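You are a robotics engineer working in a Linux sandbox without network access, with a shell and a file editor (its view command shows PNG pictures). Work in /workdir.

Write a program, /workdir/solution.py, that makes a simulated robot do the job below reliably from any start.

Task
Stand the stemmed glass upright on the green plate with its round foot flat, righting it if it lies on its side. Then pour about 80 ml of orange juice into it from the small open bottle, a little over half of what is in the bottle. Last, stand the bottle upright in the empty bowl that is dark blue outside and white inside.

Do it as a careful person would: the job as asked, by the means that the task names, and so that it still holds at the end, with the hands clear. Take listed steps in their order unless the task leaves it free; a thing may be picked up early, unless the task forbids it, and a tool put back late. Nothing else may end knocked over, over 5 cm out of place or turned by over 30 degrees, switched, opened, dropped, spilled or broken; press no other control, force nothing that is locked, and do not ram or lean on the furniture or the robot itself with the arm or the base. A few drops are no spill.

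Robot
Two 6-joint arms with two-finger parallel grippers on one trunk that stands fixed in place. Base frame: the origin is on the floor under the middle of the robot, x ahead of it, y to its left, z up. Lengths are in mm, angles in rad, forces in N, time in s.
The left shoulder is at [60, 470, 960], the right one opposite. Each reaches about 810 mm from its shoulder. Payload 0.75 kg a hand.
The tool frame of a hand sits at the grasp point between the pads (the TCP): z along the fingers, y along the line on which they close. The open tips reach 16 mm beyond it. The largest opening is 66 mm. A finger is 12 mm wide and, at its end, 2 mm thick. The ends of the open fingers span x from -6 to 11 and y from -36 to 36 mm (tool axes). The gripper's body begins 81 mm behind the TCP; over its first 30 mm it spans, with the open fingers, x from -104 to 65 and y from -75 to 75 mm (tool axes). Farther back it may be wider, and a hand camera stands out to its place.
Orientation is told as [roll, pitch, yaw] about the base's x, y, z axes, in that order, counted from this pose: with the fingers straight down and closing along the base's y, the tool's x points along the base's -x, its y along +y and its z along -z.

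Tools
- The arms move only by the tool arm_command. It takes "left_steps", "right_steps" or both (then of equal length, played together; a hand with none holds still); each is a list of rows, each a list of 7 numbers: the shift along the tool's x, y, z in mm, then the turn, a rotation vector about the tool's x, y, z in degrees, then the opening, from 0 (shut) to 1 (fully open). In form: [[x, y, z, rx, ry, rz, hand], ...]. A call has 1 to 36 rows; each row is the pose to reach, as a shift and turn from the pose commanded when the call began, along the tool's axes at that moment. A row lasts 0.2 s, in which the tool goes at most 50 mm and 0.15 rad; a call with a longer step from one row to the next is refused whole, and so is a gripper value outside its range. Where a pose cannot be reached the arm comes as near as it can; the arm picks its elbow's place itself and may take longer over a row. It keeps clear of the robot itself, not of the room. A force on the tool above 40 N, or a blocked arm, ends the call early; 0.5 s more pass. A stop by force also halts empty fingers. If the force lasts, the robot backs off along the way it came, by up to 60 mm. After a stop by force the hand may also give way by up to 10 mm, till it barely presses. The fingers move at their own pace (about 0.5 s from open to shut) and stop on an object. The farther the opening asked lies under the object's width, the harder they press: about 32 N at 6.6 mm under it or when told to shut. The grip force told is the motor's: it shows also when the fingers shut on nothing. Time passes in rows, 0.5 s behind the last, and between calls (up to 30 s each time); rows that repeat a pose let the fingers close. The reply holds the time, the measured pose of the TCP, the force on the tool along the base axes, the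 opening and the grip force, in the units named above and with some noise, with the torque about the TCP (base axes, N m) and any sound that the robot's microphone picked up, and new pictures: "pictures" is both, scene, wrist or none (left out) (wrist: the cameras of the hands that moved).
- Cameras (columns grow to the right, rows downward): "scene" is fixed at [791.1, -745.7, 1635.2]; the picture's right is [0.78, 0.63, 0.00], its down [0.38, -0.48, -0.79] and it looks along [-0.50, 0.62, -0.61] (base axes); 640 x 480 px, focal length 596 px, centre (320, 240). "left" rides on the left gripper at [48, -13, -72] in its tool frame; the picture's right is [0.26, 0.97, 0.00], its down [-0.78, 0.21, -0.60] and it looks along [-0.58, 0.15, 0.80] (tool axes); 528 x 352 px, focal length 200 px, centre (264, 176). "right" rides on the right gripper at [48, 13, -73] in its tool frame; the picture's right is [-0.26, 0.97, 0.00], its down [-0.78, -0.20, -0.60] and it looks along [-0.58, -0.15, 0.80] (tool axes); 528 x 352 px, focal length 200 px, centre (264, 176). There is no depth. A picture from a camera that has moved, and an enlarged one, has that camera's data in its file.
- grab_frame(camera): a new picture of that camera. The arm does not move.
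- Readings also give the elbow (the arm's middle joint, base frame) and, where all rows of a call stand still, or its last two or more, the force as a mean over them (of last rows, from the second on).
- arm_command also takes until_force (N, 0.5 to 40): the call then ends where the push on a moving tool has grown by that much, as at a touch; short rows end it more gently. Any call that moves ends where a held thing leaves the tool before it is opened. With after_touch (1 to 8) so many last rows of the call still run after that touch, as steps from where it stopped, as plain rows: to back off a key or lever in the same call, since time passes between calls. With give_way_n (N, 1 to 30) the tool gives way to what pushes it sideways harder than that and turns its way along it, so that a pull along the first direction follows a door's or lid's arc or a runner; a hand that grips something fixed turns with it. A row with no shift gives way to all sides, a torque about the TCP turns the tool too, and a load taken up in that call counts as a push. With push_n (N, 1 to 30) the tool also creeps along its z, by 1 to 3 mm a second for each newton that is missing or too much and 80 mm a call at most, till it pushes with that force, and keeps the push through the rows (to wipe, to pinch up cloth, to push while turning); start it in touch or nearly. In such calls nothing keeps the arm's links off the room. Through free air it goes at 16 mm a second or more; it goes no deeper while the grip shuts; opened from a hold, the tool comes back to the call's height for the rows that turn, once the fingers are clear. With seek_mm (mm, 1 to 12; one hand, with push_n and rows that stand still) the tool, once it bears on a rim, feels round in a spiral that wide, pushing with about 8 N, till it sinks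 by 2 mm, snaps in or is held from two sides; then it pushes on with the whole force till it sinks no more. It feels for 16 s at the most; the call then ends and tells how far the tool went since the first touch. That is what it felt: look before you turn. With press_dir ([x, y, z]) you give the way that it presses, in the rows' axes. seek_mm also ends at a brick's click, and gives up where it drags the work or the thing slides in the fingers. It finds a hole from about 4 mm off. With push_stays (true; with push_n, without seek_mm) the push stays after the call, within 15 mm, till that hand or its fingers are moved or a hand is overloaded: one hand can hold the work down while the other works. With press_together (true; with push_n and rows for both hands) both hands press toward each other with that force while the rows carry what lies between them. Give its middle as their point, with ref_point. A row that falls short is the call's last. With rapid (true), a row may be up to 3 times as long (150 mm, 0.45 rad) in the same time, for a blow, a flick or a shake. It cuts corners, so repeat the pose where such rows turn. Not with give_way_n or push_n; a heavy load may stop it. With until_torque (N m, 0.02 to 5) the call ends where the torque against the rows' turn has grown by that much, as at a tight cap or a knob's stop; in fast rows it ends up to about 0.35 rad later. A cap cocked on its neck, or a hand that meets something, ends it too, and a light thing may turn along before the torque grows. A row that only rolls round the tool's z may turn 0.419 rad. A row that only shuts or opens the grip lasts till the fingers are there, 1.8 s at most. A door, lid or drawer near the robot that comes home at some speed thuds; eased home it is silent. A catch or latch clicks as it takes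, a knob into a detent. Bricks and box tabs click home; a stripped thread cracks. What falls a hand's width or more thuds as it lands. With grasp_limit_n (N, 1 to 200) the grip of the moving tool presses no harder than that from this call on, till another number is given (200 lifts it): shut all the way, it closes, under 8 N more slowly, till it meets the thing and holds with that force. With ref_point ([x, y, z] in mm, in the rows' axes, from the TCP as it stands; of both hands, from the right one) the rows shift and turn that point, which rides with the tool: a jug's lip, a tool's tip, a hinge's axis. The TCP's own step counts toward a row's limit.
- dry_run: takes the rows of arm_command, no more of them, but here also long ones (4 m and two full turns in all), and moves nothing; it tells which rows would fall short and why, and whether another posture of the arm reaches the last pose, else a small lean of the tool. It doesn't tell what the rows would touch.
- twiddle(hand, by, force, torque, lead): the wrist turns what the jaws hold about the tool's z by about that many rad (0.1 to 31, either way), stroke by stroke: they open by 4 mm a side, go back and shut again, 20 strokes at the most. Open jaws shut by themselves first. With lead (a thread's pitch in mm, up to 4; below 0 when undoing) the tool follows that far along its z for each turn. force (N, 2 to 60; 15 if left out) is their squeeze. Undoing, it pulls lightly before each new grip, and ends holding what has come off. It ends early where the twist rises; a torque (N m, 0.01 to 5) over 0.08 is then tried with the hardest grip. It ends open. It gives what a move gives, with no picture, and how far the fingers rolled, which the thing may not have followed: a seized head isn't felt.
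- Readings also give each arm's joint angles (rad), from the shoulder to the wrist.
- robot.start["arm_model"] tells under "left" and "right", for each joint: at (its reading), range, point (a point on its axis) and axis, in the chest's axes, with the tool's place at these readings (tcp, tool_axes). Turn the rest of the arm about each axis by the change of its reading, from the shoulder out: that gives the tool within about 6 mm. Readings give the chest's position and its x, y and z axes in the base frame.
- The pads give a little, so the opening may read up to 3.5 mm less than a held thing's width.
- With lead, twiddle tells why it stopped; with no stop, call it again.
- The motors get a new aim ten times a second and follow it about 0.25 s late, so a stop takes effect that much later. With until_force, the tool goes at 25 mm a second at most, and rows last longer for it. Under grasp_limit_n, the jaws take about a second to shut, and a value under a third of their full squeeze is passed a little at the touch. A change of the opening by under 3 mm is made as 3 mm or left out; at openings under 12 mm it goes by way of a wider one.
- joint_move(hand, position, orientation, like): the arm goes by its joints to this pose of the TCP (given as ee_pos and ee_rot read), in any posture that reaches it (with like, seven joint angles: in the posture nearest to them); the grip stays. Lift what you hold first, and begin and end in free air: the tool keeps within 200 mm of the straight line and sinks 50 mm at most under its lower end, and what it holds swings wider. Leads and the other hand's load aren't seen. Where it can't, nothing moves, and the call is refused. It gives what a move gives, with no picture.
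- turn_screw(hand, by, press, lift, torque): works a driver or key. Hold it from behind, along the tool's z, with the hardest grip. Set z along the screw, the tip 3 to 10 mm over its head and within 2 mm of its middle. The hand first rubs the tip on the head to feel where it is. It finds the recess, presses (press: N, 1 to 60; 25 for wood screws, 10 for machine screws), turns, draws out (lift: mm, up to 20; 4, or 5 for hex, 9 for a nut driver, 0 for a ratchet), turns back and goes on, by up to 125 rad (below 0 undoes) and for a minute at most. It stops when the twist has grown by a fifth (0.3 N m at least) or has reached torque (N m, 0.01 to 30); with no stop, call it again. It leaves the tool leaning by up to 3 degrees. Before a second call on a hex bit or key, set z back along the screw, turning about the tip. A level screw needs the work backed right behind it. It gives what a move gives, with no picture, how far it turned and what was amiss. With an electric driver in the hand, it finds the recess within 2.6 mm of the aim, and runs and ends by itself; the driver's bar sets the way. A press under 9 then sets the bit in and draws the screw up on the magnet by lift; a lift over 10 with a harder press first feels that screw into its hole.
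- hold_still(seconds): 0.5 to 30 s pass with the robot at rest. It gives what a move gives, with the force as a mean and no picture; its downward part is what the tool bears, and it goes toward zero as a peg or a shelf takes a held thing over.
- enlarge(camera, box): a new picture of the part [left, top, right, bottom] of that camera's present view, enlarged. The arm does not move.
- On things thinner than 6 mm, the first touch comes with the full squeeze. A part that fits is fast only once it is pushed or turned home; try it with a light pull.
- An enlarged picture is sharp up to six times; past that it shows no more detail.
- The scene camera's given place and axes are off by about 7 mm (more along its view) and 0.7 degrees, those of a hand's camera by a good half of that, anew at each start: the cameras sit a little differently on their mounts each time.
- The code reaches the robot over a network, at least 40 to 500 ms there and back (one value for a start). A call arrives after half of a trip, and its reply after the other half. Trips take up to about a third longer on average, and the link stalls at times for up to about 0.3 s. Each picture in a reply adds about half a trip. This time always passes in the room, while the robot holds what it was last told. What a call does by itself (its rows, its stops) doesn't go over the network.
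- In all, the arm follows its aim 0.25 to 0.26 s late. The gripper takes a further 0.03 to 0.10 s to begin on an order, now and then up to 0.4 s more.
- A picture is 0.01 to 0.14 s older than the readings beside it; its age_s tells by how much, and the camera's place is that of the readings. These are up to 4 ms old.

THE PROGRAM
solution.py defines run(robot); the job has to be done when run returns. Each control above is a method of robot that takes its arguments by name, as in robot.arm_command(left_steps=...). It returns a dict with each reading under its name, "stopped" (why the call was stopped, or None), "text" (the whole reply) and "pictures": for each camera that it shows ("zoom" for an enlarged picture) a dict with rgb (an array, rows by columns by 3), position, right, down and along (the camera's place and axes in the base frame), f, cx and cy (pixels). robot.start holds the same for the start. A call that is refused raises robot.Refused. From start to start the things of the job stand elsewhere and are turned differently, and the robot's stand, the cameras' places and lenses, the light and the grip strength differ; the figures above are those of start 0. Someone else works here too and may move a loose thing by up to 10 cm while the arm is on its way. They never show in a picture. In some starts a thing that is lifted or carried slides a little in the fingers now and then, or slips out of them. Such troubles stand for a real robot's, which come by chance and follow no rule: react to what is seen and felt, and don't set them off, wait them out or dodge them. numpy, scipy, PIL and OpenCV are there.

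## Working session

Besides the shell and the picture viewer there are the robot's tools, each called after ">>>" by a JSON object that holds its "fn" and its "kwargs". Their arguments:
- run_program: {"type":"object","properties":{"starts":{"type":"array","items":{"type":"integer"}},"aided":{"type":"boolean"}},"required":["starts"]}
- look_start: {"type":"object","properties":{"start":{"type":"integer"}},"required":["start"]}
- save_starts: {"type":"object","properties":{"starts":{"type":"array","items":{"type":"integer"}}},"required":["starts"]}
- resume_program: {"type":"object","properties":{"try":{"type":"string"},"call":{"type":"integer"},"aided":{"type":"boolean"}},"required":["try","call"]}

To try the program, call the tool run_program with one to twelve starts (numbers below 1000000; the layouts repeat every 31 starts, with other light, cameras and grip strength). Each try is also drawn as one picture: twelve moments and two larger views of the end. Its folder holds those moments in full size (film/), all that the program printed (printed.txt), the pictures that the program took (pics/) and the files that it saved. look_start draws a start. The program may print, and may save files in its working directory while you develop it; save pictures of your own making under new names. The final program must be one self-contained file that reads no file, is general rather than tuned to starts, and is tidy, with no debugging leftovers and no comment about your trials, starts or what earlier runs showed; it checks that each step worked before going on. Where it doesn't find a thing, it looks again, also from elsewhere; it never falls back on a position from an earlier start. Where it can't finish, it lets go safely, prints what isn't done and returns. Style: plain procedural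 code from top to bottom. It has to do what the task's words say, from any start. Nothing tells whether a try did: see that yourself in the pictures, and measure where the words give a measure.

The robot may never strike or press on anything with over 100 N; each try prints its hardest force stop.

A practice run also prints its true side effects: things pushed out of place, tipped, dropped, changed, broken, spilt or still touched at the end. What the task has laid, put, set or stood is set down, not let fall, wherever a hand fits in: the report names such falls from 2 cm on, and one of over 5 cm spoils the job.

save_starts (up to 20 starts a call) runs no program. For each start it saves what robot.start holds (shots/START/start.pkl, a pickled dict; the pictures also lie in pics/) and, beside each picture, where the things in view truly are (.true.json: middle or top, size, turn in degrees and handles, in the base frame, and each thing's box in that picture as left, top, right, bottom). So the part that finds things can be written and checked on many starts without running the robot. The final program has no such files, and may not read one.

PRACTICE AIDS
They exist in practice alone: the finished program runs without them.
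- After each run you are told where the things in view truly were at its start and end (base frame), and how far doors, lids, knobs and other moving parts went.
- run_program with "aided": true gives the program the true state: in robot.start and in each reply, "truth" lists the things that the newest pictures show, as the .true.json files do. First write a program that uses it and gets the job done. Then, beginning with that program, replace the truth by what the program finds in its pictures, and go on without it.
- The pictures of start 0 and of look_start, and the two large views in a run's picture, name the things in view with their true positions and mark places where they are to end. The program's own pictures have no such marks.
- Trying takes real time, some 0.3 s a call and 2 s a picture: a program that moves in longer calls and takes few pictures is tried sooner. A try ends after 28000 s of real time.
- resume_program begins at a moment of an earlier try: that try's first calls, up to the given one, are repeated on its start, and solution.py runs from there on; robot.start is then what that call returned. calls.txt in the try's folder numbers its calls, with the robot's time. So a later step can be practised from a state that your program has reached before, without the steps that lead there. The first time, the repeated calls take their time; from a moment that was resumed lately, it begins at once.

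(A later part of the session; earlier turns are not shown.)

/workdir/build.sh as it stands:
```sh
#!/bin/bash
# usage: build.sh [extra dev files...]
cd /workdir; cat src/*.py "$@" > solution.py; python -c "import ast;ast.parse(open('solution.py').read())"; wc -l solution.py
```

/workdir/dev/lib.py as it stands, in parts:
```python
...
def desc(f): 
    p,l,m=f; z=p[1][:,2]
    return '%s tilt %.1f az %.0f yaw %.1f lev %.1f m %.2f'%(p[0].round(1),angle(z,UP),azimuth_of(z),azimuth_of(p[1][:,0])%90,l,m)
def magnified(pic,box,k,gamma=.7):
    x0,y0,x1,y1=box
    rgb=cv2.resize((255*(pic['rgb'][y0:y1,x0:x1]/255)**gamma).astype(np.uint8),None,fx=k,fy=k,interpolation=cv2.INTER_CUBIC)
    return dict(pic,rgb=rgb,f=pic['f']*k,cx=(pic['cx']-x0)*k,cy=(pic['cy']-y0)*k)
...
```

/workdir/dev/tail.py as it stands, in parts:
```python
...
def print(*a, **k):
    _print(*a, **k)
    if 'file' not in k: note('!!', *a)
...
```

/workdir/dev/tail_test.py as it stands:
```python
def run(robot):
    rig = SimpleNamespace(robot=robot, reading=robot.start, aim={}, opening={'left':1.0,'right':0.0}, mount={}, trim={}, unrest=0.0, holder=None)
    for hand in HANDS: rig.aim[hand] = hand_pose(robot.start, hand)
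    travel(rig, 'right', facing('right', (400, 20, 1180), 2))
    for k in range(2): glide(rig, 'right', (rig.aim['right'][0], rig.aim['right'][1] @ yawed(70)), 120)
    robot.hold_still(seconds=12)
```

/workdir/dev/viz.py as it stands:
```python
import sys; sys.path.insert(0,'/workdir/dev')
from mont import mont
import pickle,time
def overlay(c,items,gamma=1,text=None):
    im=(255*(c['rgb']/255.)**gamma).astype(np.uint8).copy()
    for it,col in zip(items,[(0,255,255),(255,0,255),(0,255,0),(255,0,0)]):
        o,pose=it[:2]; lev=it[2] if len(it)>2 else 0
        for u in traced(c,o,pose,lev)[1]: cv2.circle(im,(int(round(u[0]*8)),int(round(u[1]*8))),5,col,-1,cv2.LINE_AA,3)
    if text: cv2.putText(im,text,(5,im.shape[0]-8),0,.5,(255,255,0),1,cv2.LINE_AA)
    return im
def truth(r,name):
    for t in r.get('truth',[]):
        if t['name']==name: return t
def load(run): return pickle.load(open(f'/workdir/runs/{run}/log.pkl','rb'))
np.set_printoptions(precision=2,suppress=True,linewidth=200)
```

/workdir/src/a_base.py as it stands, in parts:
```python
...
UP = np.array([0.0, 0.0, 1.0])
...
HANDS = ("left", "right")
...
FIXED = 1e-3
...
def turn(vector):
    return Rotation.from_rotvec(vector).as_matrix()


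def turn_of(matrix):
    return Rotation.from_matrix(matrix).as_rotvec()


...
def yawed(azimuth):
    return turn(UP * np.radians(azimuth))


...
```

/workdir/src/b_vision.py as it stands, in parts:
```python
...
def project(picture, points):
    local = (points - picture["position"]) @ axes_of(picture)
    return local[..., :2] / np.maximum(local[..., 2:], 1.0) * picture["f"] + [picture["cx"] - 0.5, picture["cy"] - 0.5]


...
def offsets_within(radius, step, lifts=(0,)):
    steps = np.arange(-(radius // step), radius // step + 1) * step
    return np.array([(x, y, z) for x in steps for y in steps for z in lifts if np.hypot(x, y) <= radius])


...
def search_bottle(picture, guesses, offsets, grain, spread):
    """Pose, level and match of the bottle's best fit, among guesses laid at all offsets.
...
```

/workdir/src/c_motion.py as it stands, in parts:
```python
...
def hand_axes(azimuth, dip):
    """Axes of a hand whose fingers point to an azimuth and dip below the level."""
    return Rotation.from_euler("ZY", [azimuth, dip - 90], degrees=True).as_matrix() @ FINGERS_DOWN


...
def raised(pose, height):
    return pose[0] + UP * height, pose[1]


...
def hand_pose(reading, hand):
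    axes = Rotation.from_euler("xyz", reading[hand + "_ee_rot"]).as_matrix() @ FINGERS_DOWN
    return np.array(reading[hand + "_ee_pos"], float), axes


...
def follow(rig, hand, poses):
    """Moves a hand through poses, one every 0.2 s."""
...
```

>>> {"fn": "resume_program", "kwargs": {"try": "026_start0", "call": 152}}

```text
start 0: the program ran to its end; ended at 287 s after 4 calls; force stops 0; side effects: bottle tipped; bottle is still touched; picture: runs/028_start0/film.png
truly, at the start (base frame, mm): coupe glass middle [467.0, -332.0, 948.0], turned -160.0 degrees; side plate middle [456.0, -103.0, 910.0], turned 75.0 degrees; juice bottle middle [449.0, 324.0, 964.0], turned 115.0 degrees; cereal bowl middle [493.0, 145.0, 934.0], turned -136.0 degrees; lid middle [480.0, -480.0, 1007.0], turned -90.0 degrees; tea tin middle [480.0, -480.0, 956.0], turned -90.0 degrees; bottle cap middle [570.0, 290.0, 908.0], turned -90.0 degrees
truly, at the end (base frame, mm): coupe glass middle [457.0, -103.0, 983.0], turned -155.0 degrees; side plate middle [456.0, -103.0, 910.0], turned 75.0 degrees; juice bottle middle [420.0, 1.0, 1142.0], turned 50.0 degrees; cereal bowl middle [493.0, 145.0, 934.0], turned -136.0 degrees; spray rocker middle [797.0, 16.0, 1151.0], turned to 0.0 degrees (shut 12.0, open 0.0); pause button middle [806.0, 10.0, 1177.0], slid to -0.0 (shut 3.0, open 0.0); spray head middle [813.0, 4.0, 1139.0], slid to -0.0 (shut 0.0, open 150.0); bottle cap middle [570.0, 290.0, 908.0], turned -90.0 degrees
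truly, parts that move: spray rocker turns from 12 (shut) to 0 (open) degrees: 0 at the start, 0 to 0 on the way, 0 at the end; spray head slides from 0 (shut) to 150 (open) mm: -0 at the start, -0 to -0 on the way, -0 at the end; pause button slides from 3 (shut) to 0 (open) mm: -0 at the start, -0 to -0 on the way, -0 at the end
```

>>> {"fn": "save_starts", "kwargs": {"starts": [500001,500102,612345,700007,812003,900010,1234,4321]}}

```text
shots/500001: start.pkl, pics/000_scene.true.json, pics/000_right.true.json, pics/000_left.true.json
shots/500102: start.pkl, pics/000_scene.true.json, pics/000_right.true.json, pics/000_left.true.json
shots/612345: start.pkl, pics/000_scene.true.json, pics/000_right.true.json, pics/000_left.true.json
shots/700007: start.pkl, pics/000_scene.true.json, pics/000_right.true.json, pics/000_left.true.json
shots/812003: start.pkl, pics/000_scene.true.json, pics/000_right.true.json, pics/000_left.true.json
shots/900010: start.pkl, pics/000_scene.true.json, pics/000_right.true.json, pics/000_left.true.json
shots/1234: start.pkl, pics/000_scene.true.json, pics/000_right.true.json, pics/000_left.true.json
shots/4321: start.pkl, pics/000_scene.true.json, pics/000_right.true.json, pics/000_left.true.json
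```

```bash
cd /workdir && sed -i 's/(400, 20, 1180), 2/(330, -330, 1180), -5/' dev/tail_test.py && ./build.sh dev/tail_test.py && cat > dev/t27.py <<'E'
exec(open('/workdir/dev/lib.py').read())
import json
for s in sys.argv[1:]:
    st=pickle.load(open(f'/workdir/shots/{s}/start.pkl','rb')); t=json.load(open(f'/workdir/shots/{s}/pics/000_scene.true.json')); t=t if isinstance(t,list) else t.get('things',t)
    b=[x for x in t if x['name']=='juice bottle'][0]; pic=st['pictures']['scene']; c=np.array(b['centre'])
    u=project(pic,c[None])[0].astype(int); pic=magnified(pic,(max(u[0]-50,0),max(u[1]-50,0),u[0]+50,u[1]+50),3,1)
    g=[((c-UP*64,yawed(b['yaw'])),l) for l in range(46,92,6)]
    print(s,int(s)%31,c,desc(search_bottle(pic,g,offsets_within(30,3,range(-24,25,6)),3,(20,20,20,1,FIXED,1,5))))
E
python dev/t27.py 500001 500102 612345 700007 812003 900010 1234 4321 31 32 33 34 35 36 37 38
```

```text
1233 solution.py
500001 2 [460. 274. 964.] [494.  260.5 914.4] tilt 1.0 az 12 yaw 41.2 lev 67.7 m 0.60
500102 10 [497. 263. 964.] [506.2 227.1 931.6] tilt 1.7 az -163 yaw 60.8 lev 67.8 m 0.61
612345 2 [460. 274. 964.] [445.5 257.6 900.5] tilt 0.2 az 25 yaw 42.0 lev 69.6 m 0.67
700007 27 [411. 209. 964.] [406.9 206.2 901.1] tilt 0.9 az -149 yaw 50.1 lev 65.5 m 0.61
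812003 20 [348. 168. 964.] [322.  182.1 895. ] tilt 2.5 az -19 yaw 84.7 lev 71.4 m 0.61
900010 18 [467. 286. 964.] [472.9 277.  885.9] tilt 0.4 az 164 yaw 76.2 lev 71.5 m 0.50
1234 25 [556. 222. 964.] [548.2 214.7 908.4] tilt 0.5 az -9 yaw 1.7 lev 71.2 m 0.59
4321 12 [511. 200. 964.] [505.8 195.4 914.7] tilt 3.1 az -175 yaw 9.9 lev 47.6 m 0.57
31 0 [449. 324. 964.] [459.5 308.5 902.4] tilt 1.1 az -156 yaw 25.0 lev 65.4 m 0.60
32 1 [452. 269. 964.] [444.7 246.4 832.8] tilt 0.5 az -6 yaw 8.5 lev 61.5 m 0.64
33 2 [460. 274. 964.] [439.8 253.3 843.3] tilt 0.0 az -122 yaw 39.9 lev 61.3 m 0.54
34 3 [531. 203. 964.] [536.5 193.5 916.4] tilt 0.4 az 151 yaw 5.6 lev 70.6 m 0.50
35 4 [379. 214. 964.] [386.6 229.8 926.7] tilt 0.4 az -160 yaw 23.3 lev 68.0 m 0.70
36 5 [374. 174. 964.] [373.5 184.3 909.2] tilt 0.1 az -177 yaw 86.9 lev 71.5 m 0.64
37 6 [437. 321. 964.] [437.2 326.9 915.4] tilt 0.2 az -169 yaw 63.4 lev 67.6 m 0.66
38 7 [419. 245. 964.] [423.8 251.7 890. ] tilt 1.0 az -134 yaw 37.5 lev 68.5 m 0.65
```

>>> {"fn": "resume_program", "kwargs": {"try": "026_start0", "call": 86}}

```text
start 0: the program ran to its end; ended at 145 s after 4 calls; force stops 0; side effects: bottle tipped; spilled 130 ml or g; bottle is still touched; something was spilt; picture: runs/030_start0/film.png
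truly, at the start (base frame, mm): coupe glass middle [467.0, -332.0, 948.0], turned -160.0 degrees; side plate middle [456.0, -103.0, 910.0], turned 75.0 degrees; juice bottle middle [449.0, 324.0, 964.0], turned 115.0 degrees; cereal bowl middle [493.0, 145.0, 934.0], turned -136.0 degrees; lid middle [480.0, -480.0, 1007.0], turned -90.0 degrees; tea tin middle [480.0, -480.0, 956.0], turned -90.0 degrees; bottle cap middle [570.0, 290.0, 908.0], turned -90.0 degrees
truly, at the end (base frame, mm): coupe glass middle [457.0, -103.0, 983.0], turned -155.0 degrees; side plate middle [456.0, -103.0, 910.0], turned 75.0 degrees; juice bottle middle [342.0, -351.0, 1143.0], turned 21.0 degrees; cereal bowl middle [493.0, 145.0, 934.0], turned -136.0 degrees; lid middle [480.0, -480.0, 1007.0], turned -90.0 degrees; tea tin middle [480.0, -480.0, 956.0], turned -90.0 degrees; bottle cap middle [570.0, 290.0, 908.0], turned -90.0 degrees
```

>>> {"fn": "resume_program", "kwargs": {"try": "026_start0", "call": 152}}

```text
start 0: the program ran to its end; ended at 287 s after 4 calls; force stops 0; side effects: bottle tipped; spilled 47 ml or g; bottle is still touched; something was spilt; picture: runs/031_start0/film.png
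truly, at the start (base frame, mm): coupe glass middle [467.0, -332.0, 948.0], turned -160.0 degrees; side plate middle [456.0, -103.0, 910.0], turned 75.0 degrees; juice bottle middle [449.0, 324.0, 964.0], turned 115.0 degrees; cereal bowl middle [493.0, 145.0, 934.0], turned -136.0 degrees; lid middle [480.0, -480.0, 1007.0], turned -90.0 degrees; tea tin middle [480.0, -480.0, 956.0], turned -90.0 degrees; bottle cap middle [570.0, 290.0, 908.0], turned -90.0 degrees
truly, at the end (base frame, mm): coupe glass middle [457.0, -103.0, 983.0], turned -155.0 degrees; side plate middle [456.0, -103.0, 910.0], turned 75.0 degrees; juice bottle middle [342.0, -350.0, 1144.0], turned 22.0 degrees; cereal bowl middle [493.0, 145.0, 934.0], turned -136.0 degrees; lid middle [480.0, -480.0, 1007.0], turned -90.0 degrees; tea tin middle [480.0, -480.0, 956.0], turned -90.0 degrees; bottle cap middle [570.0, 290.0, 908.0], turned -90.0 degrees
```

```bash
cd /workdir && cat > dev/tail_test.py <<'E'
np.set_printoptions(precision=1, suppress=True, linewidth=220)
def run(robot):
    rig = SimpleNamespace(robot=robot, reading=robot.start, aim={}, opening={'left':0.0,'right':1.0}, mount={}, trim={}, unrest=0.0, holder=None)
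    for hand in HANDS: rig.aim[hand] = hand_pose(robot.start, hand)
    def peek(tag):
        r = robot.grab_frame(camera='left'); b = [x for x in r['truth'] if x['name'] == 'juice bottle']
        print(tag, rig.reading['time'], rig.reading['left_grip_width'], rig.reading['left_gripper_force'], hand_pose(rig.reading, 'left')[0], b and (np.array(b[0]['centre']) - hand_pose(rig.reading, 'left')[0], b[0].get('tilt')))
    peek('start')
    a = raised(rig.aim['left'], 0); rig.aim['left'] = (a[0] + [-1.3, 3.7, 19.7], a[1])
    a = rig.aim['left']; b = (np.array([331., 99, 1128]), hand_axes(-39, 52))
    try:
        for s in np.linspace(0, 1, 7)[1:]:
            follow(rig, 'left', [(a[0] + (b[0] - a[0]) * s, turn(turn_of(b[1] @ a[1].T) * s) @ a[1])] * 1); peek('%.2f' % s)
    except Exception as e:
        print(e); peek('end')
E
./build.sh dev/tail_test.py
```

```text
1242 solution.py
```

>>> {"fn": "resume_program", "kwargs": {"try": "026_start5", "call": 69, "aided": true}}

```text
start 5: the program ran to its end; ended at 104 s after 11 calls; force stops 0; side effects: bottle tipped; spilled 64 ml or g; bottle was dropped, not set down; something was spilt; picture: runs/032_start5/film.png
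truly, at the start (base frame, mm): coupe glass middle [481.0, -444.0, 948.0], turned -44.0 degrees; side plate middle [514.0, -257.0, 910.0], turned 53.0 degrees; juice bottle middle [374.0, 174.0, 964.0], turned -93.0 degrees; cereal bowl middle [515.0, 10.0, 934.0], turned -90.0 degrees; lid middle [480.0, -580.0, 1007.0], turned -90.0 degrees; tea tin middle [480.0, -580.0, 956.0], turned -90.0 degrees; tea towel middle [483.0, 720.0, 903.0], its own corners [[369.0, 553.0, 901.0], [374.0, 555.0, 903.0], [373.0, 562.0, 904.0], [373.0, 566.0, 906.0]], 27% lying open
truly, at the end (base frame, mm): coupe glass middle [515.0, -259.0, 983.0], turned -144.0 degrees; side plate middle [514.0, -257.0, 910.0], turned 53.0 degrees; cereal bowl middle [515.0, 10.0, 934.0], turned -90.0 degrees; bottle cap middle [570.0, 190.0, 908.0], turned -90.0 degrees; lid middle [480.0, -580.0, 1007.0], turned -90.0 degrees
truly, parts that move: spray rocker turns from 12 (shut) to 0 (open) degrees: 0 at the start, 0 to 0 on the way, 0 at the end; spray head slides from 0 (shut) to 150 (open) mm: -0 at the start, -0 to -0 on the way, -0 at the end; tap spout turns from -29 (shut) to 75 (open) degrees: -29.3 at the start, -29.3 to -29.3 on the way, -29.3 at the end
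start 98.1 47.4 32.8 [ 371.8  160.9 1125.3] (array([  1.2,   6.1, -50.3]), 3)
0.17 99.1 47.4 32.4 [ 365.3  150.8 1125.8] (array([  0.7,   5.2, -50.8]), 3)
0.33 100.1 47.4 32.2 [ 360.4  139.7 1122.6] (array([  0.6,   6.3, -50.6]), 3)
0.50 101.1 47.4 32.4 [ 353.8  128.9 1119.5] (array([  0.2,   6.1, -50.5]), 2)
0.67 102.1 45.0 14.8 [ 346.6  118.5 1117.1] (array([ -20.6,   15.5, -153.1]), 45)
the left arm did not get through: stopped in row 1 (left hand): the held thing left the tool; the commanded pose is now the measured one
end 103.3 0.0 23.1 [ 343.4  114.8 1118.3] (array([ -177.4,   133.2, -1076.3]), 71)
```

```bash
cd /workdir && ls && wc -l src/*.py dev/tail.py && cat build.sh && cat src/a_base.py
```

```text
build.sh
dev
pics
runs
shots
solution.py
src
start0
  118 src/a_base.py
  393 src/b_vision.py
  189 src/c_motion.py
  527 src/d_task.py
  128 dev/tail.py
 1355 total
#!/bin/bash
# usage: build.sh [extra dev files...]
cd /workdir; cat src/*.py "$@" > solution.py; python -c "import ast;ast.parse(open('solution.py').read())"; wc -l solution.py
"""Stand a stemmed glass on a plate, pour 80 ml of juice into it, and stand the bottle in a bowl.

Lengths are in mm. A pose is a pair (position, 3 x 3 matrix of axes) in the base frame. The arms'
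readings are some degrees off, so every fine move goes by what a camera sees relative to a hand,
or by what it sees of two things at once.
"""
from types import SimpleNamespace

import cv2
import numpy as np
from scipy.linalg import block_diag
from scipy.spatial.transform import Rotation

COUNTER = 900.0
WANTED_ML = 80.0
UP = np.array([0.0, 0.0, 1.0])
UNMOVED = (np.zeros(3), np.eye(3))
WORKSPACE = (np.array([450.0, 0.0, COUNTER]), 520.0)       # middle and radius of what the hands reach of the counter
TRIES = 10                                                 # how many troubles are worked round before giving up

# The robot.
HANDS = ("left", "right")
OTHER = {"left": "right", "right": "left"}
SHOULDERS = {"left": np.array([60.0, 470.0, 960.0]), "right": np.array([60.0, -470.0, 960.0])}
UPPER_ARM = (59.55, 300.0)                                 # the elbow's place: ahead of and above the shoulder
FOREARM = 300.0
HAND_LENGTH = 199.7
LONGEST_SPAN = 582.0                                       # shoulder to wrist; a straighter arm feels forces that aren't there
RESTING = {"left": ((230, 300, 1170), 60), "right": ((230, -260, 1170), -8)}  # place and dip, clear of the counter
FINGERS_DOWN = np.diag([-1.0, 1.0, -1.0])
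FINGER_END = np.array([(-12.0, 35.9, -20), (-0.9, 33.3, 16), (9.0, 33.6, 16), (18.1, 39.4, -15)])  # its corners, tool frame

# The things, each in its own frame: origin in the middle of its base, z along its axis.
GLASS_HEIGHT = 154.0
GLASS_RINGS = ((39.7, 0.8), (49.5, 110.0), (52.5, 153.3))  # radius and height of foot, bowl's base, rim
STEM = ((3.8, 22.0), (3.8, 92.0))                          # radius and height at both ends
GLASS_WALL = ((50.7, 116.0), (52.7, 149.0))
BOTTLE_HEIGHT = 127.5
BOTTLE_HALF_WIDTH = 23.8
BOTTLE_CHAMFER = 4.5
BOTTLE_SHOULDER = 94.0
BOTTLE_NECK = (18.2, 112.0)
BOTTLE_MOUTH = (16.0, 127.5)
JUICE_HALF_WIDTH = 23.2
JUICE_POWER = 3.2                                          # the cavity's section is a superellipse
JUICE_FLOOR = 2.5
ML_PER_MM = 1.92
LEVELS = range(14, 92, 6)                                  # the levels that a search begins with
SPILLING = ((10, 20, 34, 50.5, 67.5, 81, 92), (95, 90, 85, 80, 75, 70, 64))  # juice levels, and the tilts at which they run over

# How far a fit may stray from its guess: mm along, across and above the line of sight, degrees
# about these three ways, mm of juice level. What a view can't tell is fixed.
FIXED = 1e-3
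ANY_POSE = (20, 20, 20, 4, 4, 4, FIXED)
SIDE_ON = (20, 20, 20, 4, FIXED, 4, FIXED)
SHIFT_ONLY = (6, 10, 6, FIXED, FIXED, FIXED, FIXED)
POSE_AND_LEVEL = (20, 20, 20, 4, 4, 4, 12)
LEVEL_AT_REST = (8, 8, 5, 3, FIXED, 3, 24)

# The grasps: height on the thing, and how far the fingers dip while it is upright.
GLASS_GRIP, GLASS_DIP = 65.0, 15.0
LEAST_DIP = 11.0                                           # with less, the hand would meet the plate's rim
CARRY_GRIP, CARRY_DIP = 80.0, 52.0                         # the left hand on the bottle
POUR_GRIP, POUR_DIP = 34.0, 2.0                            # the right hand on the bottle
POUR_ASIDE, POUR_ABOVE = 98.0, 40.0                        # that grasp from the middle of the glass's rim, while pouring
POUR_BACK = 80.0                                           # how far the bottle is drawn back between helpings
HANDOVER = np.array([330.0, 100.0, 1050.0])                # the bottle's base when it changes hands
HANDOVER_AZIMUTHS = {"left": -39.0, "right": 51.0}


# ---------------------------------------------------------------- geometry

def unit(v):
    return np.asarray(v, float) / np.linalg.norm(v, axis=-1, keepdims=True)


def turn(vector):
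    return Rotation.from_rotvec(vector).as_matrix()


def turn_of(matrix):
    return Rotation.from_matrix(matrix).as_rotvec()


def angle(a, b):
    """Angle between two directions, in degrees."""
    return np.degrees(np.arccos(np.clip(unit(a) @ unit(b), -1, 1)))


def swing(a, b):
    """The smallest turn that takes direction a to direction b."""
    axis = np.cross(unit(a), unit(b))
    return turn(axis / max(np.linalg.norm(axis), 1e-9) * np.radians(angle(a, b)))


def heading(azimuth):
    return np.array([np.cos(np.radians(azimuth)), np.sin(np.radians(azimuth)), 0.0])


def azimuth_of(v):
    return np.degrees(np.arctan2(v[1], v[0]))


def level_distance(a, b):
    return np.hypot(a[0] - b[0], a[1] - b[1])


def yawed(azimuth):
    return turn(UP * np.radians(azimuth))


def compose(a, b):
    return a[0] + a[1] @ b[0], a[1] @ b[1]


def inverse(a):
    return -a[1].T @ a[0], a[1].T
```

```bash
cd /workdir && cat src/b_vision.py
```

```text
# ---------------------------------------------------------------- pictures

def axes_of(picture):
    return np.column_stack([picture["right"], picture["down"], picture["along"]])


def camera_of(picture):
    return np.array(picture["position"], float), axes_of(picture)


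def seen_from(picture, camera):
    """The same picture with another pose of its camera."""
    return dict(picture, position=camera[0], right=camera[1][:, 0], down=camera[1][:, 1], along=camera[1][:, 2])


def sight_axes(picture, point):
    """The level way along the line of sight to a point, the one across it, and the vertical."""
    return yawed(azimuth_of(point - picture["position"]))


def project(picture, points):
    local = (points - picture["position"]) @ axes_of(picture)
    return local[..., :2] / np.maximum(local[..., 2:], 1.0) * picture["f"] + [picture["cx"] - 0.5, picture["cy"] - 0.5]


def pixels_per_mm(picture, point):
    return picture["f"] / max((point - picture["position"]) @ picture["along"], 1.0)


def in_picture(picture, pixels, margin=2):
    rows, columns = picture["rgb"].shape[:2]
    return (pixels >= margin).all(-1) & (pixels < [columns - margin, rows - margin]).all(-1)


def sample(image, pixels):
    grid = pixels.reshape(len(pixels), -1, 2).astype(np.float32)
    values = cv2.remap(image, grid, None, cv2.INTER_LINEAR, borderMode=cv2.BORDER_REPLICATE)
    return values.reshape(pixels.shape[:-1] + (-1,))


def log_colours(picture, blur=0.8):
    return np.log(cv2.GaussianBlur(picture["rgb"].astype(np.float32), (0, 0), blur) + 10)


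def ramp(values, low, high):
    return np.clip((values - low) / (high - low), 0, 1)


def orangeness(picture):
    """How much each pixel looks like juice. Below the horizon it has to outdo the wooden counter."""
    red, green, blue = cv2.split(log_colours(picture))
    rows, columns = np.indices(red.shape)
    rays = unit(np.dstack([columns - picture["cx"], rows - picture["cy"], np.full(red.shape, picture["f"])]))
    below = ramp(rays @ axes_of(picture)[2], -0.1, -0.3).astype(np.float32)
    hue = ramp(red - green, 0.1 + 0.1 * below, 0.25 + 0.15 * below) * ramp(red - green, 1.25, 1.05)
    return ramp(red - blue, 0.4, 0.65 + 0.95 * below) * hue * ramp(red, 4.15, 4.45)


def greenness(picture):
    red, green, blue = cv2.split(log_colours(picture))
    return ramp(green - red, -0.12, -0.04) * ramp(2 * green - red - blue, 0.04, 0.14) * ramp(green, 3.7, 4.1)


def whiteness(picture):
    red, green, blue = cv2.split(log_colours(picture))
    return ramp(np.abs(red - blue), 0.6, 0.4) * ramp(2 * green - red - blue, 0.3, 0.2) * ramp(blue, 4.3, 4.8)


# ---------------------------------------------------------------- outlines
# An outline takes the camera's place and the vertical (both in the thing's frame) and the juice
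# level. It gives points, their tangents, and how far each point rises with the level.

def ring(radius, height, count):
    a = np.linspace(0, 2 * np.pi, count, endpoint=False)
    out = np.column_stack([np.cos(a), np.sin(a), np.zeros(count)])
    return out * radius + UP * height, np.cross(UP, out), np.zeros(count)


def flanks(eye, low, high, count):
    """The two lines along which a round wall is seen from the side; low and high: radius, height."""
    aside = np.degrees(np.arccos(min(low[0] / max(np.hypot(*eye[:2]), 1e-6), 1.0)))
    points = [heading(azimuth_of(eye) + sign * aside) * radius + UP * z
              for sign in (-1, 1) for radius, z in np.linspace(low, high, count)]
    return np.array(points), np.tile(UP, (2 * count, 1)), np.zeros(2 * count)


def joined(*parts):
    return tuple(np.concatenate(field) for field in zip(*parts))


def glass_parts(eye):
    foot, base, rim = GLASS_RINGS
    return ring(*foot, 48), flanks(eye, *STEM, 14), ring(*base, 60), joined(ring(*rim, 60), flanks(eye, *GLASS_WALL, 6))


def glass_outline(eye, up, level):
    return joined(*glass_parts(eye))


def juice_section(count):
    a = np.linspace(0, 2 * np.pi, count, endpoint=False)
    ray = np.column_stack([np.cos(a), np.sin(a), np.zeros(count)])
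    points = JUICE_HALF_WIDTH * ray / (np.abs(ray) ** JUICE_POWER).sum(1, keepdims=True) ** (1 / JUICE_POWER)
    return points, unit(np.sign(ray) * np.abs(ray) ** (JUICE_POWER - 1))


def bottle_section():
    a, b = BOTTLE_HALF_WIDTH, BOTTLE_HALF_WIDTH - BOTTLE_CHAMFER
    side = np.array([(a, y, 0) for y in np.linspace(-b, b, 12)] + [((a + b) / 2, (a + b) / 2, 0)])
    out = np.array([(1, 0, 0)] * 12 + [unit((1, 1, 0))])
    quarters = [yawed(k * 90).T for k in range(4)]
    return np.vstack([side @ q for q in quarters]), np.vstack([out @ q for q in quarters])


def column(eye, section, normals, low, tops, rises):
    """What shows of an upright column: the near edge of its base, its two flanks, its top edge."""
    tangents = np.cross(UP, normals)
    floor, top = section + UP * low, section + np.outer(tops, UP)
    facing = ((eye - section) * normals).sum(1) > 0
    on_top = facing | (eye[2] > tops.mean() + 15)
    parts = [(floor[facing], tangents[facing], np.zeros(facing.sum())),
             (top[on_top], unit(np.roll(top, -1, 0) - np.roll(top, 1, 0))[on_top], np.full(on_top.sum(), rises))]
    aside = np.cross(section - eye, eye)[:, 2] / np.linalg.norm((section - eye)[:, :2], axis=1)
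    share = np.linspace(0.1, 0.9, 16)
    for i in (aside.argmin(), aside.argmax()):
        parts.append((floor[i] + np.outer(share, top[i] - floor[i]), np.tile(UP, (16, 1)), np.zeros(16)))
    return joined(*parts)


def juice_outline(eye, up, level):
    juice, normals = juice_section(88)
    return column(eye, juice, normals, JUICE_FLOOR, level - juice @ up / up[2], 1.0)


def bottle_outline(eye, up, level):
    """The bottle, about upright, with its juice."""
    wall, normals = bottle_section()
    return joined(column(eye, wall, normals, 1.0, np.full(len(wall), BOTTLE_SHOULDER), 0.0),
                  juice_outline(eye, up, level), ring(*BOTTLE_NECK, 30), ring(*BOTTLE_MOUTH, 30))


def fingers_outline(eye, up, level):
    """The ends of the open fingers as their hand's camera sees them, in the tool's frame."""
    parts = []
    for corners in (FINGER_END, FINGER_END * [1, -1, 1]):
        for a, b, count in zip(corners, corners[1:], (16, 8, 16)):
            parts.append((np.linspace(a, b, count + 2)[1:-1], np.tile(unit(b - a), (count, 1)), np.zeros(count)))
    return joined(*parts)


def traced(picture, outline, pose, level):
    """An outline as a picture would show it: points (base frame), pixels, normals, rise."""
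    position, axes = pose
    points, tangents, rise = outline((picture["position"] - position) @ axes, axes[2], level)
    points = position + points @ axes.T
    pixels = project(picture, points)
    along = project(picture, points + 0.1 * tangents @ axes.T) - pixels
    normals = unit(along[:, ::-1] * [-1, 1] + 1e-9)
    seen = in_picture(picture, pixels)
    return points[seen], pixels[seen], normals[seen], rise[seen], len(seen)


def edge_profiles(image, pixels, normals, reach):
    """The image's values and the strength of edges along an outline, at whole pixels to both sides of it."""
    across = np.arange(-reach - 3, reach + 4)[None, :, None, None] * normals[:, None, None]
    along = np.arange(-3, 4, 1.5)[None, None, :, None] * (normals[:, ::-1] * [-1, 1])[:, None, None]
    values = sample(image, pixels[:, None, None] + across + along).mean(2)
    energy = (np.diff(values, axis=1) ** 2).mean(2)
    weights = (0.07, 0.17, 0.26, 0.26, 0.17, 0.07)
    return values[:, 3:-3], np.sqrt(sum(w * energy[:, k:k + 2 * reach + 1] for k, w in enumerate(weights)))


def fit_outline(picture, image, outline, pose, spread, reach, level=0.0, faint=0.02):
    """Moves a thing till its outline lies on the image's edges.

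    Gives pose, level and the share of the outline that has an edge under it.
    """
    position, axes = pose
    sight = sight_axes(picture, position)
    ways = block_diag(sight, sight, 1)
    weight = ways / (np.array(spread, float) * [1, 1, 1, *np.radians([1, 1, 1]), 1]) ** 2 @ ways.T
    pivot = outline(UP * 1e3 + 500, UP, level)[0].mean(0) * UP
    strayed = np.zeros(7)
    scale = pixels_per_mm(picture, position + axes @ pivot)
    for width in np.geomspace(max(reach * scale, 2.5), 1.5, 14):
        points, pixels, normals, rise, _ = traced(picture, outline, (position, axes), level)
        if len(points) < 12:
            return (position, axes), level, 0.0
        span = int(2 * width) + 1
        offsets = np.arange(-span, span + 1)
        strength = edge_profiles(image, pixels, normals, span)[1]
        peaks = (strength[:, 1:-1] >= strength[:, :-2]) & (strength[:, 1:-1] > strength[:, 2:])
        merit = np.pad(peaks, ((0, 0), (1, 1))) * strength ** 2 / (strength ** 2 + faint ** 2)
        best = np.clip((merit * np.exp(-0.5 * (offsets / width) ** 2)).argmax(1), 1, 2 * span - 1)
        index = np.arange(len(points))
        before, peak, after = (strength[index, best + k] for k in (-1, 0, 1))
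        miss = offsets[best] + np.clip(0.5 * (before - after) / np.minimum(before - 2 * peak + after, -1e-9), -1, 1)
        centre = position + axes @ pivot
        slope = np.column_stack([((project(picture, points + 0.01 * e) - pixels) * normals).sum(1) * 100 for e in np.eye(3)])
        jacobian = np.column_stack([slope, np.cross(points - centre, slope), slope @ axes[:, 2] * rise])
        step = np.zeros(7)
        for softness in (1.0, 0.5, 0.35):
            trust = merit[index, best] / (1 + ((miss - jacobian @ step) / (softness * width + 0.3)) ** 2)
            trust /= (0.5 * width + 0.5) ** 2
            step = np.linalg.solve(jacobian.T * trust @ jacobian + weight, jacobian.T * trust @ miss - weight @ strayed)
        strayed += step
        axes = turn(step[3:6]) @ axes
        position = centre + step[:3] - axes @ pivot
        level += step[6]
    count = traced(picture, outline, (position, axes), level)[4]
    return (position, axes), level, (merit[index, best] * np.exp(-0.5 * (miss / 1.2) ** 2)).sum() / count


# ---------------------------------------------------------------- finding things

def true_mount(picture, tool):
    """A hand camera's pose on its tool, put right by where it shows the ends of the open fingers."""
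    mount = compose(inverse(tool), camera_of(picture))
    red = log_colours(picture)[..., 0]
    darkness = ramp(red - np.percentile(red, 20), 0.7, 0.4).astype(np.float32)
    spread = (4, 4, 4, 0.1, 0.1, 0.1, 1)
    fingers, _, match = fit_outline(seen_from(picture, mount), darkness, fingers_outline, UNMOVED, spread, 8, faint=0.08)
    return compose(inverse(fingers), mount) if match > 0.55 else mount


def edge_directions(picture, blur):
    """Per pixel, the direction across the edges near it, as a vector at the doubled angle.

    What a pixel shares with its wider surroundings, such as the grain of wood, is taken out.
    """
    image = log_colours(picture)
    image -= cv2.GaussianBlur(image, (0, 0), 3)
    gx, gy = (cv2.Sobel(image, cv2.CV_32F, a, 1 - a, scale=1 / 8) for a in (1, 0))
    xx, yy, xy = (cv2.GaussianBlur(v.mean(2), (0, 0), 1.2) for v in (gx * gx, gy * gy, gx * gy))
    field = np.dstack([xx - yy, 2 * xy]) / (xx + yy + 3 * np.median(xx + yy))[..., None]
    return cv2.GaussianBlur(field, (0, 0), blur) - cv2.GaussianBlur(field, (0, 0), 4 * blur)


def offsets_within(radius, step, lifts=(0,)):
    steps = np.arange(-(radius // step), radius // step + 1) * step
    return np.array([(x, y, z) for x in steps for y in steps for z in lifts if np.hypot(x, y) <= radius])


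def sample_shifted(picture, image, points, offsets):
    """An image's values at points (base frame), for each of many offsets of them."""
    camera = axes_of(picture)
    local = ((points - picture["position"]) @ camera).astype(np.float32) + (offsets @ camera).astype(np.float32)[:, None]
    pixels = local[..., :2] / np.maximum(local[..., 2:], 1) * np.float32(picture["f"])
    pixels += np.float32([picture["cx"] - 0.5, picture["cy"] - 0.5])
    return np.concatenate([cv2.remap(image, pixels[i:i + 30000], None, cv2.INTER_LINEAR) for i in range(0, len(pixels), 30000)])


def likeliest(guesses, offsets, grain, score, count):
    """Of all guesses (pose, level) at all offsets, those that score best and differ from each other."""
    found = []
    for pose, level in guesses:
        scores = score(pose, level)
        for _ in range(max(2, count // len(guesses))):
            best = scores.argmax()
            found.append((scores[best], (pose[0] + offsets[best], pose[1]), level))
            scores[np.linalg.norm(offsets - offsets[best], axis=1) < 3 * grain] = -np.inf
    return [f[1:] for f in sorted(found, key=lambda f: -f[0])[:count]]


def edge_agreement(picture, field, outline, pose, level, offsets):
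    """How well the picture's edges run along an outline, at each offset."""
    points, tangents, _ = outline((picture["position"] - pose[0]) @ pose[1], pose[1][2], level)
    points, tangents = pose[0] + points[::2] @ pose[1].T, tangents[::2] @ pose[1].T
    along = project(picture, points + 0.1 * tangents) - project(picture, points)
    doubled = 2 * np.arctan2(along[:, 0], -along[:, 1])
    values = sample_shifted(picture, field, points, offsets)
    return (values[..., 0] @ np.cos(doubled) + values[..., 1] @ np.sin(doubled)) / len(points)


def glass_match(picture, image, pose):
    """How clearly the glass shows at a pose, by its three weakest parts.

    Its edges stand out from what lies beside them, and it looks much the same on both their sides.
    """
    matches = []
    for part in glass_parts((picture["position"] - pose[0]) @ pose[1]):
        _, pixels, normals, _, count = traced(picture, lambda *_: part, pose, 0)
        if len(pixels) == 0:
            matches.append(0.0)
            continue
        values, strength = edge_profiles(image, pixels, normals, 14)
        beside = (strength[:, :10] + strength[:, -10:]).mean(1) / 2 + 0.005
        step = np.sqrt(((values[:, 7:11] - values[:, -11:-7]).mean(1) ** 2).mean(1))
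        standing_out = np.clip(np.log(strength[:, 13:16].max(1) / beside + 1e-6) / 0.8, -0.25, 1)
        matches.append((standing_out * ramp(step, 0.4, 0.2)).sum() / count)
    return np.mean(sorted(matches)[:3])


def search_glass(picture, guesses, offsets, grain, spread):
    """Pose, level and match of the glass's best fit, among guesses laid at all offsets."""
    field = edge_directions(picture, max(grain / 2 * pixels_per_mm(picture, guesses[0][0][0]), 0.8))
    starts = likeliest(guesses, offsets, grain, lambda p, l: edge_agreement(picture, field, glass_outline, p, l, offsets), 16)
    image = log_colours(picture)
    fits = [fit_outline(picture, image, glass_outline, pose, spread, grain, level)[:2] for pose, level in starts]
    return max(((pose, level, glass_match(picture, image, pose)) for pose, level in fits), key=lambda fit: fit[2])


def juice_contrast(picture, colour, pose, level, offsets, margin):
    """How much more orange it is within the juice's silhouette than around it, at each offset."""
    section = juice_section(40)[0]
    body = pose[0] + np.vstack([section + UP * JUICE_FLOOR, section + UP * level]) @ pose[1].T
    hull = body[cv2.convexHull(project(picture, body).astype(np.float32), returnPoints=False)[:, 0]]
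    hull = np.vstack([hull, hull[:1]])
    way = np.concatenate([[0], np.cumsum(np.linalg.norm(np.diff(project(picture, hull), axis=0), axis=1))])
    edge = np.column_stack([np.interp(np.linspace(0, way[-1], 48, endpoint=False), way, c) for c in hull.T])
    outward = unit(np.cross(np.roll(edge, -1, 0) - np.roll(edge, 1, 0), edge - picture["position"]))
    outward *= np.sign(((edge - edge.mean(0)) * outward).sum())
    inside = np.vstack([edge - margin * outward, (edge[::4] + edge.mean(0)) / 2])
    means = [sample_shifted(picture, colour, points, offsets).mean(1) for points in (inside, edge + margin * outward)]
    return means[0] - means[1]


def search_bottle(picture, guesses, offsets, grain, spread):
    """Pose, level and match of the bottle's best fit, among guesses laid at all offsets.

    From below, the juice alone shows well, against the walls. From above, all edges count.
    """
    (base, _), level = guesses[0]
    blur = max(grain / 2 * pixels_per_mm(picture, base), 0.8)
    colour, field = orangeness(picture), edge_directions(picture, blur)
    blurred = cv2.GaussianBlur(colour, (0, 0), blur)
    from_below = picture["position"][2] < base[2] + level
    outline, image, faint = (juice_outline, colour, 0.1) if from_below else (bottle_outline, log_colours(picture), 0.03)

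    def score(pose, level):
        edges = 0 if from_below else edge_agreement(picture, field, outline, pose, level, offsets)
        return juice_contrast(picture, blurred, pose, level, offsets, grain) + 1.5 * edges

    fits = []
    for pose, level in likeliest(guesses, offsets, grain, score, 10):
        pose, level, match = fit_outline(picture, image, outline, pose, spread, grain, level, faint)
        fits.append((pose, level, match + juice_contrast(picture, colour, pose, level, np.zeros((1, 3)), 3)[0] / 2))
    return max(fits, key=lambda fit: fit[2])


def juice_floor(picture, bottle):
    """The height on a bottle at which its juice begins, from close by: its side is purer in colour than its underside."""
    heights = np.arange(-25, 35, 0.25)
    face = np.array([(-JUICE_HALF_WIDTH, y, 0) for y in range(-8, 9)]) + heights[:, None, None] * UP
    tint = np.median(sample(log_colours(picture), project(picture, bottle[0] + face @ bottle[1].T)) @ [1, 0, -1], axis=1)
    return heights[(tint > 0.75 * tint.max()).argmax()]


def dish_contrast(picture, colour, radius, centres):
    """How much more of a colour there is in a level disc than around it, for each of many centres."""
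    inside = np.vstack([ring(radius * share, 0, count)[0] for share, count in ((0.25, 6), (0.55, 12), (0.85, 18))])
    means = [sample_shifted(picture, colour, centres[0] + points, centres - centres[0]).mean(1)
             for points in (inside, ring(radius * 1.25, 0, 24)[0])]
    return means[0] - means[1]


def find_dish(picture, dish, around, within, slack):
    """Pose of the plate or the bowl within some mm of a place, or None. slack: the camera's error in degrees."""
    def outline(*_):
        return ring(*dish.rim, 120)

    (radius, height), colour, image = dish.rim, dish.colour(picture), log_colours(picture)
    standing = (np.array([around[0], around[1], COUNTER]), np.eye(3))
    wide, near = offsets_within(within, radius / 8), offsets_within(36, 4, range(-24, 25, 8))
    spots = likeliest([(standing, 0)], wide, radius / 3, lambda p, _: dish_contrast(picture, colour, radius, p[0] + UP * height + wide), 4)
    best, most = None, 0.0
    for spot, _ in spots:
        if dish_contrast(picture, colour, radius, spot[0][None] + UP * height)[0] < 0.2:
            continue
        field = edge_directions(picture, max(2 * pixels_per_mm(picture, spot[0]), 0.8))
        starts = likeliest([(spot, 0)], near, 4, lambda p, l: edge_agreement(picture, field, outline, p, l, near), 4)
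        for start, reach in [(spot, 18)] + [(start, 6) for start, _ in starts]:
            pose, _, match = fit_outline(picture, image, outline, start, (25, 25, 20, slack, slack, 1, 1), reach, faint=0.05)
            contrast = dish_contrast(picture, colour, radius, pose[0][None] + pose[1][:, 2] * height)[0]
            if contrast > 0.2 and match > 0.45 and contrast * match ** 3 > most:
                best, most = pose, contrast * match ** 3
    return best


# The dishes: their colour inside, radius and height of the rim, height of the floor.
PLATE = SimpleNamespace(name="plate", colour=greenness, rim=(100.0, 19.0), floor=6.0)
BOWL = SimpleNamespace(name="bowl", colour=whiteness, rim=(75.0, 67.0), floor=8.0)

# What is carried: its width in the fingers, its search, the least match of a fit that is believed,
# what a camera tells of it from afar and from near by, and how far off it may be as a hand sets out to take it.
GLASS = SimpleNamespace(name="glass", height=GLASS_HEIGHT, width=2 * STEM[0][0], search=search_glass,
                        match=0.14, from_afar=ANY_POSE, from_near=ANY_POSE, doubt=36)
BOTTLE = SimpleNamespace(name="bottle", height=BOTTLE_HEIGHT, width=2 * BOTTLE_HALF_WIDTH, search=search_bottle,
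                         match=0.42, from_afar=SIDE_ON, from_near=ANY_POSE, doubt=36)

# The bottle once it has been poured from, where a finger or the bowl's rim hides much of the juice.
HALF_HIDDEN = SimpleNamespace(**dict(vars(BOTTLE), match=0.3, from_near=SHIFT_ONLY, doubt=14))
```

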